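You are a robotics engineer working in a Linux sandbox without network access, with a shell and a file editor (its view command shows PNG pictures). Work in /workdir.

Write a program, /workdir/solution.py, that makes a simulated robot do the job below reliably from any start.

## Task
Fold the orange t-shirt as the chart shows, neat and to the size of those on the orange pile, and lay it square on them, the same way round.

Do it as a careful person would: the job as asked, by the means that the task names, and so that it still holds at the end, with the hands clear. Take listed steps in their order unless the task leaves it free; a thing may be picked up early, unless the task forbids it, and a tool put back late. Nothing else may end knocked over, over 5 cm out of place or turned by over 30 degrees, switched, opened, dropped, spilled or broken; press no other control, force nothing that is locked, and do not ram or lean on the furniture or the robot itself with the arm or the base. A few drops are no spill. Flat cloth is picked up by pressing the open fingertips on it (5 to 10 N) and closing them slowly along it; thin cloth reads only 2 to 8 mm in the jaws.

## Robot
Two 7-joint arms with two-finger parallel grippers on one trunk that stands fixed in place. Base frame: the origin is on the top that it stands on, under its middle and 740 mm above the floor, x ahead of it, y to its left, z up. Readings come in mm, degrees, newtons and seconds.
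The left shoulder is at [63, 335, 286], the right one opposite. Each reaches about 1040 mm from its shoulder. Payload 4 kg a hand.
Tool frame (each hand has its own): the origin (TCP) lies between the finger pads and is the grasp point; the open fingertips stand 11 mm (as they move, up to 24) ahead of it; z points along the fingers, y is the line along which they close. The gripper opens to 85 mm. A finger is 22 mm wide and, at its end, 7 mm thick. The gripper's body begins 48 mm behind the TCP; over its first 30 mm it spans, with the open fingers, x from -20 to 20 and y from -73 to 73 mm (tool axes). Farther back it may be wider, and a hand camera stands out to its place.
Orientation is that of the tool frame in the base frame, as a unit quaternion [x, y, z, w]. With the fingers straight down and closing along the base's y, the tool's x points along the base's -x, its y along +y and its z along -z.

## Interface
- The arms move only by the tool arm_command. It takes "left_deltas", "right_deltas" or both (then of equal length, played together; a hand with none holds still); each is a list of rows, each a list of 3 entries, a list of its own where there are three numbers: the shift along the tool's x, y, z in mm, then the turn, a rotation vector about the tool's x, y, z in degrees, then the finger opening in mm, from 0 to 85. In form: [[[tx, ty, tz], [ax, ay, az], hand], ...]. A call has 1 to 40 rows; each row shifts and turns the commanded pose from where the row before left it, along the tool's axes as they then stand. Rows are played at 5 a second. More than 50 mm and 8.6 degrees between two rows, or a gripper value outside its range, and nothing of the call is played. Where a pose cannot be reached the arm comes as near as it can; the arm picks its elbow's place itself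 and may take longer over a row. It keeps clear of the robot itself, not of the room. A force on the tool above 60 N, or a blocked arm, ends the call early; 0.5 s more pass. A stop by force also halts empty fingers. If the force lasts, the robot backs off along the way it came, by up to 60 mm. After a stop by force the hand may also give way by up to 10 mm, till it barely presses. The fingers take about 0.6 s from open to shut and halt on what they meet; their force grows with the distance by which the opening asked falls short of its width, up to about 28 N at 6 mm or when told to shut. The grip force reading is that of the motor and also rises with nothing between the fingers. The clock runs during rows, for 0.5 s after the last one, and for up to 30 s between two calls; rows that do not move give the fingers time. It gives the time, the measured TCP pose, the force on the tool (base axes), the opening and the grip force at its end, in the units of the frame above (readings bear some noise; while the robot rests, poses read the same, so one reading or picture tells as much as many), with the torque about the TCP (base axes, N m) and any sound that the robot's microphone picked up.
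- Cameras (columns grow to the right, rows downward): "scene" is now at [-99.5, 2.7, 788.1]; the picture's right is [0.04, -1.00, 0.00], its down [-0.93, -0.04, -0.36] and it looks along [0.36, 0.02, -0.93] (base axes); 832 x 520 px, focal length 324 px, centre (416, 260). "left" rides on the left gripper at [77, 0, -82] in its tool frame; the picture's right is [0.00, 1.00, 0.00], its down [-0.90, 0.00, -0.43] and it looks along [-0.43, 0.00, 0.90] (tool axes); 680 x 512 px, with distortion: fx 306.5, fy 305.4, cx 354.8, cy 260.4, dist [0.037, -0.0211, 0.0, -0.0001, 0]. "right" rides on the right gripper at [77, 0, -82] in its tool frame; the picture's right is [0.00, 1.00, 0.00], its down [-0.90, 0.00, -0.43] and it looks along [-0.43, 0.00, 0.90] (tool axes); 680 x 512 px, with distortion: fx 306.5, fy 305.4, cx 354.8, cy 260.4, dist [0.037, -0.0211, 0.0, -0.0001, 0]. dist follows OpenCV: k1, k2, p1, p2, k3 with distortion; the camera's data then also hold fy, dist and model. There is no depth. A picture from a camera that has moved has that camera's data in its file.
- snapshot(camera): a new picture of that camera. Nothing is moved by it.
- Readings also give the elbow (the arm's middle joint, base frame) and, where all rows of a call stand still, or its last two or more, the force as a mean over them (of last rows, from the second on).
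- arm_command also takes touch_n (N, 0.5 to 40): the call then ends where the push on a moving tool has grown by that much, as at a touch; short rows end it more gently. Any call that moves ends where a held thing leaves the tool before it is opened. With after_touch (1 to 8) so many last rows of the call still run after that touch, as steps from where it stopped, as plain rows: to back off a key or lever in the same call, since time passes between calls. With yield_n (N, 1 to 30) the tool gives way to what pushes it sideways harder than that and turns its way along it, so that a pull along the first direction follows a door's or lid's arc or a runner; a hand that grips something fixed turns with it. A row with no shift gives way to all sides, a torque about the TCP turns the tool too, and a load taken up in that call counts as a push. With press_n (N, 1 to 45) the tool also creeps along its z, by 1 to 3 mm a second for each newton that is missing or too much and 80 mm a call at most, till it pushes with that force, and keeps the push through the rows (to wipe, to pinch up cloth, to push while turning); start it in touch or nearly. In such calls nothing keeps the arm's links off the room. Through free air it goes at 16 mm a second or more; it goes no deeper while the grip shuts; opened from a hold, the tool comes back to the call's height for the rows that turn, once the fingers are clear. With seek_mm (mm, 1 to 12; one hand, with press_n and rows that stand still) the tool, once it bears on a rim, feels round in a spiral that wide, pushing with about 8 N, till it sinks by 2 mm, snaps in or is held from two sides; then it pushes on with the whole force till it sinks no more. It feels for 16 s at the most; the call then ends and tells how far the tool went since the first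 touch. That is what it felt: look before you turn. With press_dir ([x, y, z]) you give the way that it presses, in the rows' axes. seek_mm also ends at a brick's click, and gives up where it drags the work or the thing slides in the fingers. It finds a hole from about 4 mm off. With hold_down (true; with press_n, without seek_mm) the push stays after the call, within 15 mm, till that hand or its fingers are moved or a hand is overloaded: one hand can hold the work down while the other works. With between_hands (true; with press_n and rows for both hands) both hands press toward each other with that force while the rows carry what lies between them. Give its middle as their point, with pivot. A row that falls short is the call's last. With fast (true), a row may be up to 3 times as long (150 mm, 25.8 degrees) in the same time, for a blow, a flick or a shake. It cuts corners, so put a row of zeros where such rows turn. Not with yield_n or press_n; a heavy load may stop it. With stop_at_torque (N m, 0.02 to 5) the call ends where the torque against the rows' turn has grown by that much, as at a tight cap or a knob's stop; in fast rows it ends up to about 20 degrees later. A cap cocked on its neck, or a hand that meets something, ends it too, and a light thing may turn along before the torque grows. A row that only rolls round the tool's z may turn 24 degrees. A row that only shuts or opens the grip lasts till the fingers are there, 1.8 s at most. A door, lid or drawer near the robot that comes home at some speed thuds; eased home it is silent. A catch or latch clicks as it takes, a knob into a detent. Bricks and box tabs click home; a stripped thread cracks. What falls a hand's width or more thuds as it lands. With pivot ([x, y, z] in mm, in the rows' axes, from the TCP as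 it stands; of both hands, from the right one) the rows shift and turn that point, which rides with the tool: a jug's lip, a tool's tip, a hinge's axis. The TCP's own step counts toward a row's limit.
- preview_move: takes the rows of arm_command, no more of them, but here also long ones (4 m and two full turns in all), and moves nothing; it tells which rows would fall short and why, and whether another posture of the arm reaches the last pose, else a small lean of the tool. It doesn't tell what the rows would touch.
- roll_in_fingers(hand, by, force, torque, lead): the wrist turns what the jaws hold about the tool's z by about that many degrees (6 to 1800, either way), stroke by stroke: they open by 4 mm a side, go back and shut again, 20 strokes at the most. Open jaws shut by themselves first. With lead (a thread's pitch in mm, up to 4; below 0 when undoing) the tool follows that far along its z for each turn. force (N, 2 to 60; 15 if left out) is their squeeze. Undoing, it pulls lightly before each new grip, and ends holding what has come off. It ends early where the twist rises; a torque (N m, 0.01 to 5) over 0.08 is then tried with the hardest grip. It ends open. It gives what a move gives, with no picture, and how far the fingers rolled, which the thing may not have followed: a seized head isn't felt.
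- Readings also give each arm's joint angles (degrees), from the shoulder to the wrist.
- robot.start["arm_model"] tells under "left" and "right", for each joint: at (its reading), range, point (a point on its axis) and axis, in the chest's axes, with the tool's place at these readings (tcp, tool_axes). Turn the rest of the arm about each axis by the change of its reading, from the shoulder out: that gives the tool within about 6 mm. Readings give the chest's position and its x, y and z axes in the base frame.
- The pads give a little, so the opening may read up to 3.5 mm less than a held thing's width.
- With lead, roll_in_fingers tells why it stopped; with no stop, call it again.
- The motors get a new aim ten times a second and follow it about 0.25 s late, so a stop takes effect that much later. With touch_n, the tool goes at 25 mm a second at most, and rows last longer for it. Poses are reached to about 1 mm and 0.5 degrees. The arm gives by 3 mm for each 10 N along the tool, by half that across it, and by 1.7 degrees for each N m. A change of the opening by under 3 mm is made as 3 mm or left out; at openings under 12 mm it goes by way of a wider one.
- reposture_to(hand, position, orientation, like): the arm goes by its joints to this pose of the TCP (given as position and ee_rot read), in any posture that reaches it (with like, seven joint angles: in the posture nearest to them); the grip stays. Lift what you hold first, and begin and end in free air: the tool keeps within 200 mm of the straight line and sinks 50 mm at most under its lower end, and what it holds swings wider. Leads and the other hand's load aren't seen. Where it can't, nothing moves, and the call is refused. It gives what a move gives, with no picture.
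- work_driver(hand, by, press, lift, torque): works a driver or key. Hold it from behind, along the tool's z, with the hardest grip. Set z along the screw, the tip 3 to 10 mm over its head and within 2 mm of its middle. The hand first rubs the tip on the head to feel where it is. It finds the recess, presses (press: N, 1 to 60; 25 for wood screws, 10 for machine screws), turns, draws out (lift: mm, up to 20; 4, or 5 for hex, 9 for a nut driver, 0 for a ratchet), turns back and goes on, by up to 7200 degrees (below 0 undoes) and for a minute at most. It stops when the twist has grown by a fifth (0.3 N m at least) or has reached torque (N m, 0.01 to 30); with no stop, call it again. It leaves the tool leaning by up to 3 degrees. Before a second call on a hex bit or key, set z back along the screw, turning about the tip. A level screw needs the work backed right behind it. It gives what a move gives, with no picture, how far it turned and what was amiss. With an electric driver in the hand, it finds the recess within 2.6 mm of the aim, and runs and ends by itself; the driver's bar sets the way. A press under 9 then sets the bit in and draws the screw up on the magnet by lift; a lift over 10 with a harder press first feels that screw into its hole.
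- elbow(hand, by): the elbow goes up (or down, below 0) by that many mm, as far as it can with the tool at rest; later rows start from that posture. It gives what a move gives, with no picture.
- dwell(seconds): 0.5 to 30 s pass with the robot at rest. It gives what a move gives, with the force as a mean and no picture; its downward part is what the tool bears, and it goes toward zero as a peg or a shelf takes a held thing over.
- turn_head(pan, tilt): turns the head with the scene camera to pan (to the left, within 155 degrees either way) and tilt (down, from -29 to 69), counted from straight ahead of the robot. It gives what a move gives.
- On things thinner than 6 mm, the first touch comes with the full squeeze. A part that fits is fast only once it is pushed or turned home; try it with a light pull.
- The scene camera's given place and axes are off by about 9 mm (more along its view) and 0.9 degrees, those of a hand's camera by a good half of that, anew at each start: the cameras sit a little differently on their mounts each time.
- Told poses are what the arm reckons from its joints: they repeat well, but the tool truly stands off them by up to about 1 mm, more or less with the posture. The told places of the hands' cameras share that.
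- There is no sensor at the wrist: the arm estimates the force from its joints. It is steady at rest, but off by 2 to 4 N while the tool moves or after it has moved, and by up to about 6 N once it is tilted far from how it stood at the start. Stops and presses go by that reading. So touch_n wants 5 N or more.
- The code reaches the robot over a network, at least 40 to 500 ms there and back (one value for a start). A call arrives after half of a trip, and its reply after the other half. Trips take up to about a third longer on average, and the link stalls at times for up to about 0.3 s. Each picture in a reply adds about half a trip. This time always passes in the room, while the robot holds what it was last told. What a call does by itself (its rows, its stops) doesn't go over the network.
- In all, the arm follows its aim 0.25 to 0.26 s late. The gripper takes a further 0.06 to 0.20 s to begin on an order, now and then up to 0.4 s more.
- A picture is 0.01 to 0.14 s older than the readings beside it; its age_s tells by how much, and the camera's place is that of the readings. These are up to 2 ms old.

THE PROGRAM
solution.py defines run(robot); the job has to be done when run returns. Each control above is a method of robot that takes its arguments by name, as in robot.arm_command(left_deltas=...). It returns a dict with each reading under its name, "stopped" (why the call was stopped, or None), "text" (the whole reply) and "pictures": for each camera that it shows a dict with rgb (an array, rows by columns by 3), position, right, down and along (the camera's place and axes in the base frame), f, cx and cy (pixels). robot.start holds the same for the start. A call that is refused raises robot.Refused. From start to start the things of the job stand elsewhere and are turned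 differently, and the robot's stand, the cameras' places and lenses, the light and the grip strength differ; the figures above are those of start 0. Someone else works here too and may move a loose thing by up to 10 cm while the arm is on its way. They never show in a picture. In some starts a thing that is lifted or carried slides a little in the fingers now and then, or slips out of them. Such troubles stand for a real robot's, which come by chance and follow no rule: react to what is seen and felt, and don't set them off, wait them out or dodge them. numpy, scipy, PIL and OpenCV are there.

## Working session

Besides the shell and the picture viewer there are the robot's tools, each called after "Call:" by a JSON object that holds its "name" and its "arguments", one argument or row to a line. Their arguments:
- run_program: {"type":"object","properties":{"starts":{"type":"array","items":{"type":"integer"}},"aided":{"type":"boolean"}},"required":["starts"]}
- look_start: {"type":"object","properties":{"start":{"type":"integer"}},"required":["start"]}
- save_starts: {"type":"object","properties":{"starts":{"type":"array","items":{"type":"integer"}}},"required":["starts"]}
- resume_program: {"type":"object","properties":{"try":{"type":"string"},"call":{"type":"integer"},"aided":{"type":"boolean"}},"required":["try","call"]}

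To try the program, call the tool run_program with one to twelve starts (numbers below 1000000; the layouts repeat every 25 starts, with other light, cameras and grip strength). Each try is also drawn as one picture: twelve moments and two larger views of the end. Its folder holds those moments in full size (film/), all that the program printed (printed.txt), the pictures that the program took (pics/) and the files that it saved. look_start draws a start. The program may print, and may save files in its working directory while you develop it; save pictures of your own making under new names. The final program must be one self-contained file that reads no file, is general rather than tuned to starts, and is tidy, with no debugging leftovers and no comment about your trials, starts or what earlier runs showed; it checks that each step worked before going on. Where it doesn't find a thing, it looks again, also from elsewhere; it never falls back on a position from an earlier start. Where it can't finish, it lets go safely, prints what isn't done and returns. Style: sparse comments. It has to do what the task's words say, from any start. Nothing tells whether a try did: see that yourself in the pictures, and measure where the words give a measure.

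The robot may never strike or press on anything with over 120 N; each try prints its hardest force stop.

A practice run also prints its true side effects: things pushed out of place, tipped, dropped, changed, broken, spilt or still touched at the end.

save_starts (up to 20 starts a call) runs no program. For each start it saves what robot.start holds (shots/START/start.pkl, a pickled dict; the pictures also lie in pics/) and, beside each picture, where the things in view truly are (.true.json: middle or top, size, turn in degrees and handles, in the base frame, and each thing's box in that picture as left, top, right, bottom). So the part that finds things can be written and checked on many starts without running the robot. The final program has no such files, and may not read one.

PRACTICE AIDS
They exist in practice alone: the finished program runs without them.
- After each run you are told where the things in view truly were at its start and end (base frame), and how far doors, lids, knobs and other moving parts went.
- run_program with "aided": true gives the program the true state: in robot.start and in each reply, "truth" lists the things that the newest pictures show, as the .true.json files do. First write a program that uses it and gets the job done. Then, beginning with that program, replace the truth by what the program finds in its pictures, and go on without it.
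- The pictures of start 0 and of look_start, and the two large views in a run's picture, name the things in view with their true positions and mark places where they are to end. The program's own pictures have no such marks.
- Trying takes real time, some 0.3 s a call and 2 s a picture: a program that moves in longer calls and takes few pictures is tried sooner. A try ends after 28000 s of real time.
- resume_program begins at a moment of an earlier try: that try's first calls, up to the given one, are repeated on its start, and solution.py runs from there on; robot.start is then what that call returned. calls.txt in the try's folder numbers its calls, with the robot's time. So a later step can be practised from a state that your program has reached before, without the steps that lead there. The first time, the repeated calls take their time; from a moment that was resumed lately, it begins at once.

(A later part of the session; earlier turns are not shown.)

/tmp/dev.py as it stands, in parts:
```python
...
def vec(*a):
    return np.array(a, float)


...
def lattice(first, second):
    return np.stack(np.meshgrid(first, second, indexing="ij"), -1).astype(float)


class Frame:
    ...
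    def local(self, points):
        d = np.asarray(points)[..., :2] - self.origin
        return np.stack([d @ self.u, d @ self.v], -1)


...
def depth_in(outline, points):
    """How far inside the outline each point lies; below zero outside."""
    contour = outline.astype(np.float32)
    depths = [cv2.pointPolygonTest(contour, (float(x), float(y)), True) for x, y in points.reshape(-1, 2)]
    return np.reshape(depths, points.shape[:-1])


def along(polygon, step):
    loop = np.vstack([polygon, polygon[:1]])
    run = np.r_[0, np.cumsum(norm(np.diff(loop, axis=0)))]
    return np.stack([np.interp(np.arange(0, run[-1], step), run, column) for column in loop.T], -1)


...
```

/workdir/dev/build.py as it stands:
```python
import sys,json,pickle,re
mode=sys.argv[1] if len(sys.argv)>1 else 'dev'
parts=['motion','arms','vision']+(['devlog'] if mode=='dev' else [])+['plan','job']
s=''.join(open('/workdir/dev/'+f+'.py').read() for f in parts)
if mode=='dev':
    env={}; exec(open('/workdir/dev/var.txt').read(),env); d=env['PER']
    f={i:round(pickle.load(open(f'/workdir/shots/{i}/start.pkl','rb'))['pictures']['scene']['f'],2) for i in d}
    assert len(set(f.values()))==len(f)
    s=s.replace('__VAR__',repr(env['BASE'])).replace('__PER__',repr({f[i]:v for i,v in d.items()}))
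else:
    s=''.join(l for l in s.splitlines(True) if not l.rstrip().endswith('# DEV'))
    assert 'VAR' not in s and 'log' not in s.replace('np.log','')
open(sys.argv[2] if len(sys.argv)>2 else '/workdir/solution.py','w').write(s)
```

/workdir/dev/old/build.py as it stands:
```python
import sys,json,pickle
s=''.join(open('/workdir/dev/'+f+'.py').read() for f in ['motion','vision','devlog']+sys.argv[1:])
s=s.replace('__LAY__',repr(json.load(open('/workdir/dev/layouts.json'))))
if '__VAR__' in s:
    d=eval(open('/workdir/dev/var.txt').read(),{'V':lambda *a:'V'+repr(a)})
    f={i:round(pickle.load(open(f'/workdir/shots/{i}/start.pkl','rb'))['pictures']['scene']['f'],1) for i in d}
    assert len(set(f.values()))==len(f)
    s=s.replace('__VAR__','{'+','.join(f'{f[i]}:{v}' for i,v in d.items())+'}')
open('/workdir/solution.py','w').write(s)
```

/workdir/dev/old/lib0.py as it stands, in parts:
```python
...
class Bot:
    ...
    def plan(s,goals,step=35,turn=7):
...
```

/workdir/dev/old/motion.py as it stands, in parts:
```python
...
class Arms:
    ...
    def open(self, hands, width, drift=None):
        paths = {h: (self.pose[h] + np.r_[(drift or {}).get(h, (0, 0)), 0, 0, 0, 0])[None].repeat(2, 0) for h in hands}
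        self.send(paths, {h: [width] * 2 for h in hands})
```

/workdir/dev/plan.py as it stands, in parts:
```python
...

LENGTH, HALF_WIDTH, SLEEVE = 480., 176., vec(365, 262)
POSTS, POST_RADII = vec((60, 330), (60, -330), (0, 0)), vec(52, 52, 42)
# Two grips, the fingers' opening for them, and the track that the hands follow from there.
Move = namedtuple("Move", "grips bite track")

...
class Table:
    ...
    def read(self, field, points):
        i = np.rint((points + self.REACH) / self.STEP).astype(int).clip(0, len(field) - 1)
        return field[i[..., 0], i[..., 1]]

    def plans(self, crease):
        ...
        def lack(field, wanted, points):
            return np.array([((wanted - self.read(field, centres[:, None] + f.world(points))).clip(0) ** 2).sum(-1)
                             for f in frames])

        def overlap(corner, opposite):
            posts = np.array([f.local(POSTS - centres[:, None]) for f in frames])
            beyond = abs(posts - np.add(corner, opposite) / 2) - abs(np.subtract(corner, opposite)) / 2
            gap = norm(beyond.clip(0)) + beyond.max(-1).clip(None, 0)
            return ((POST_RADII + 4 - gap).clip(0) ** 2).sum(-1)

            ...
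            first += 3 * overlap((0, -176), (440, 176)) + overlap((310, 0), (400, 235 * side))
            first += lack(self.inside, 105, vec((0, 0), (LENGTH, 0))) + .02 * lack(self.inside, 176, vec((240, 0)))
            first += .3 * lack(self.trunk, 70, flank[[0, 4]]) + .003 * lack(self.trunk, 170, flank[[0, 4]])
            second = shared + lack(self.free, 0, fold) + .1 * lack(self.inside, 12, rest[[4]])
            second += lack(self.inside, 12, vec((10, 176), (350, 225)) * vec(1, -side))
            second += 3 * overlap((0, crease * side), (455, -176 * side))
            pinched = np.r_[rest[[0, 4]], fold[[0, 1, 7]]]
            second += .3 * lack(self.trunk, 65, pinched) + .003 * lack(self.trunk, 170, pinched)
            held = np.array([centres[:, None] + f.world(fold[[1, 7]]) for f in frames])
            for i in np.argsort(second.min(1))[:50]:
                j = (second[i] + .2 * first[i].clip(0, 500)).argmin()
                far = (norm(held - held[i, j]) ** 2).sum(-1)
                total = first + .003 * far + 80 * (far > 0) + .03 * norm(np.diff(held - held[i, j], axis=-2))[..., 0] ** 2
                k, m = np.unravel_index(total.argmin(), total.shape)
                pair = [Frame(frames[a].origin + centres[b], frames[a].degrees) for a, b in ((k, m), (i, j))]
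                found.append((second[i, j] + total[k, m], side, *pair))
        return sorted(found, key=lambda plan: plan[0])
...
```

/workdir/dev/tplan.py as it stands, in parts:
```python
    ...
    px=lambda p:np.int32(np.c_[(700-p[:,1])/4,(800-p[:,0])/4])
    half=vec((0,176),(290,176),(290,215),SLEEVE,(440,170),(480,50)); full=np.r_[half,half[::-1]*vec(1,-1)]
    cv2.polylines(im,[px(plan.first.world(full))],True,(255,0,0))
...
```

View /workdir/pics/t.png

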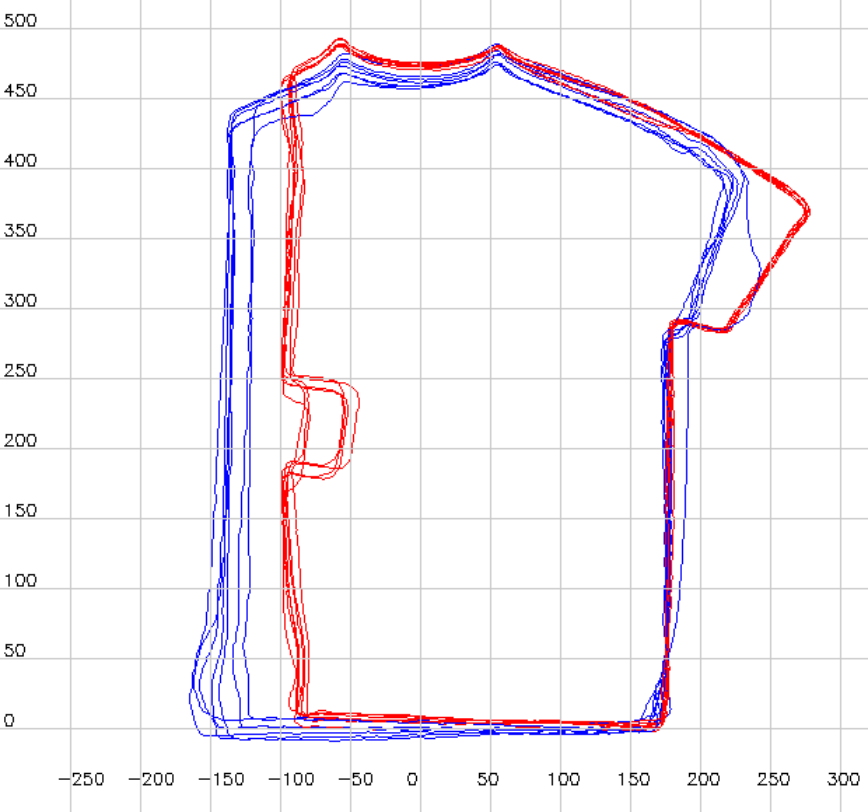

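```bash
cd /workdir && python3 - <<'E'
s=open('dev/plan.py').read()
a=s.index('        def overlap('); b=s.index('            held = np.array(')
s=s[:a]+'''        def overlap(outline):
            depth = depth_in(outline, lattice(*[np.arange(-400, 601, 10)] * 2))
            posts = np.array([f.local(POSTS - centres[:, None]) for f in frames])
            depth = ndimage.map_coordinates(depth, np.moveaxis(posts / 10 + 40, -1, 0), order=1, cval=-99)
            return 3 * ((POST_RADII + depth).clip(0) ** 2).sum(-1) + .5 * lack(self.free, 2, along(outline, 55.))

        flat, found = overlap(OUTLINE), []
        for side in (1, -1):
            near, far = (vec((20, HALF_WIDTH), SLEEVE) * vec(1, s) for s in (side, -side))
            fold = vec((50, crease), (385, crease), (0, 80)) * vec(1, side)
            first = flat + lack(self.inside, 20, near) + lack(self.inside, 110, vec((0, 0), (LENGTH, 0)))
            first += .02 * lack(self.inside, HALF_WIDTH, vec((0, 0), (LENGTH, 0))) + cramped(near)
            second = overlap(np.c_[OUTLINE[:, 0], side * np.minimum(side * OUTLINE[:, 1], crease)])
            second += lack(self.inside, 12, np.r_[fold, far + vec((-10, 0), (-15, 37 * side))])
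            second += .1 * lack(self.inside, 14, far) + cramped(np.r_[far, fold])
'''+s[b:]
s=s.replace('''        def overlap(outline):''','''        def cramped(points):
            return .3 * lack(self.trunk, 65, points) + .003 * lack(self.trunk, 170, points)

        def overlap(outline):''')
s=s.replace("fold[[1, 7]]","fold[:2]")
s=s.replace('''LENGTH, HALF_WIDTH, SLEEVE = 480., 176., vec(365, 262)
''','''LENGTH, HALF_WIDTH, SLEEVE = 480., 176., vec(365, 262)
OUTLINE = vec((0, HALF_WIDTH), (287, HALF_WIDTH), (287, 215), SLEEVE, (415, 205), (LENGTH, 55))
OUTLINE = np.r_[OUTLINE, OUTLINE[::-1] * vec(1, -1)]
''')
open('dev/plan.py','w').write(s)
s=open('dev/tplan.py').read()
s=s.replace("half=vec((0,176),(290,176),(290,215),SLEEVE,(440,170),(480,50)); full=np.r_[half,half[::-1]*vec(1,-1)]","full=OUTLINE")
open('dev/tplan.py','w').write(s)
E
python3 dev/build.py dev /tmp/dev.py && python3 dev/tplan.py 0 20 9 2 1 3 6 8 16 17 23 24 5 12 13 18
```

```text
0 3.7s 1 [210,70] 96 [140,50] 100 120.0 [138, 91, 23, 73, 9, 73]
20 3.5s 1 [210,70] 96 [140,50] 100 120.0 [115, 98, 23, 73, 9, 73]
9 4.3s -1 [210,-70] 260 [140,-50] 256 120.0 [180, 51, 37, 57, 9, 68]
2 5.6s 1 [210,60] 100 [210,60] 100 120.0 [111, 92, 12, 66, 7]
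1 6.3s -1 [250,-150] 132 [250,-150] 132 120.0 [57, 40, 32, 9, 6]
3 3.5s -1 [230,60] 312 [180,-30] 300 120.0 [109, 44, 31, 55, 32, 19]
6 3.6s -1 [240,40] 308 [180,-10] 304 120.0 [98, 59, 108, 65, 34, 16]
8 13.4s 1 [230,-180] 128 [230,-180] 128 120.0 [106, 55, 99, 25, 9]
16 3.4s 1 [290,-30] 136 [240,-90] 136 120.0 [43, 31, 18, 7, 10, 32]
17 8.1s 1 [280,-240] 308 [280,-240] 308 120.0 [143, 279, 22, 9, 15]
23 5.3s -1 [230,60] 308 [170,10] 304 30.0 [73, 52, 475, 47, 38, 15]
24 9.5s 1 [300,-210] 312 [300,-210] 312 120.0 [106, 108, 19, 9, 36]
5 10.8s 1 [220,-70] 276 [230,-40] 276 120.0 [2690, 324, 44, 41, 79, 19]
12 5.1s 1 [210,60] 100 [210,60] 100 120.0 [142, 237, 12, 66, 7]
13 7.4s 1 [210,70] 100 [170,50] 100 120.0 [86, 66, 18, 61, 7, 67]
18 5.0s 1 [210,60] 100 [210,60] 100 120.0 [142, 248, 12, 66, 7]
```

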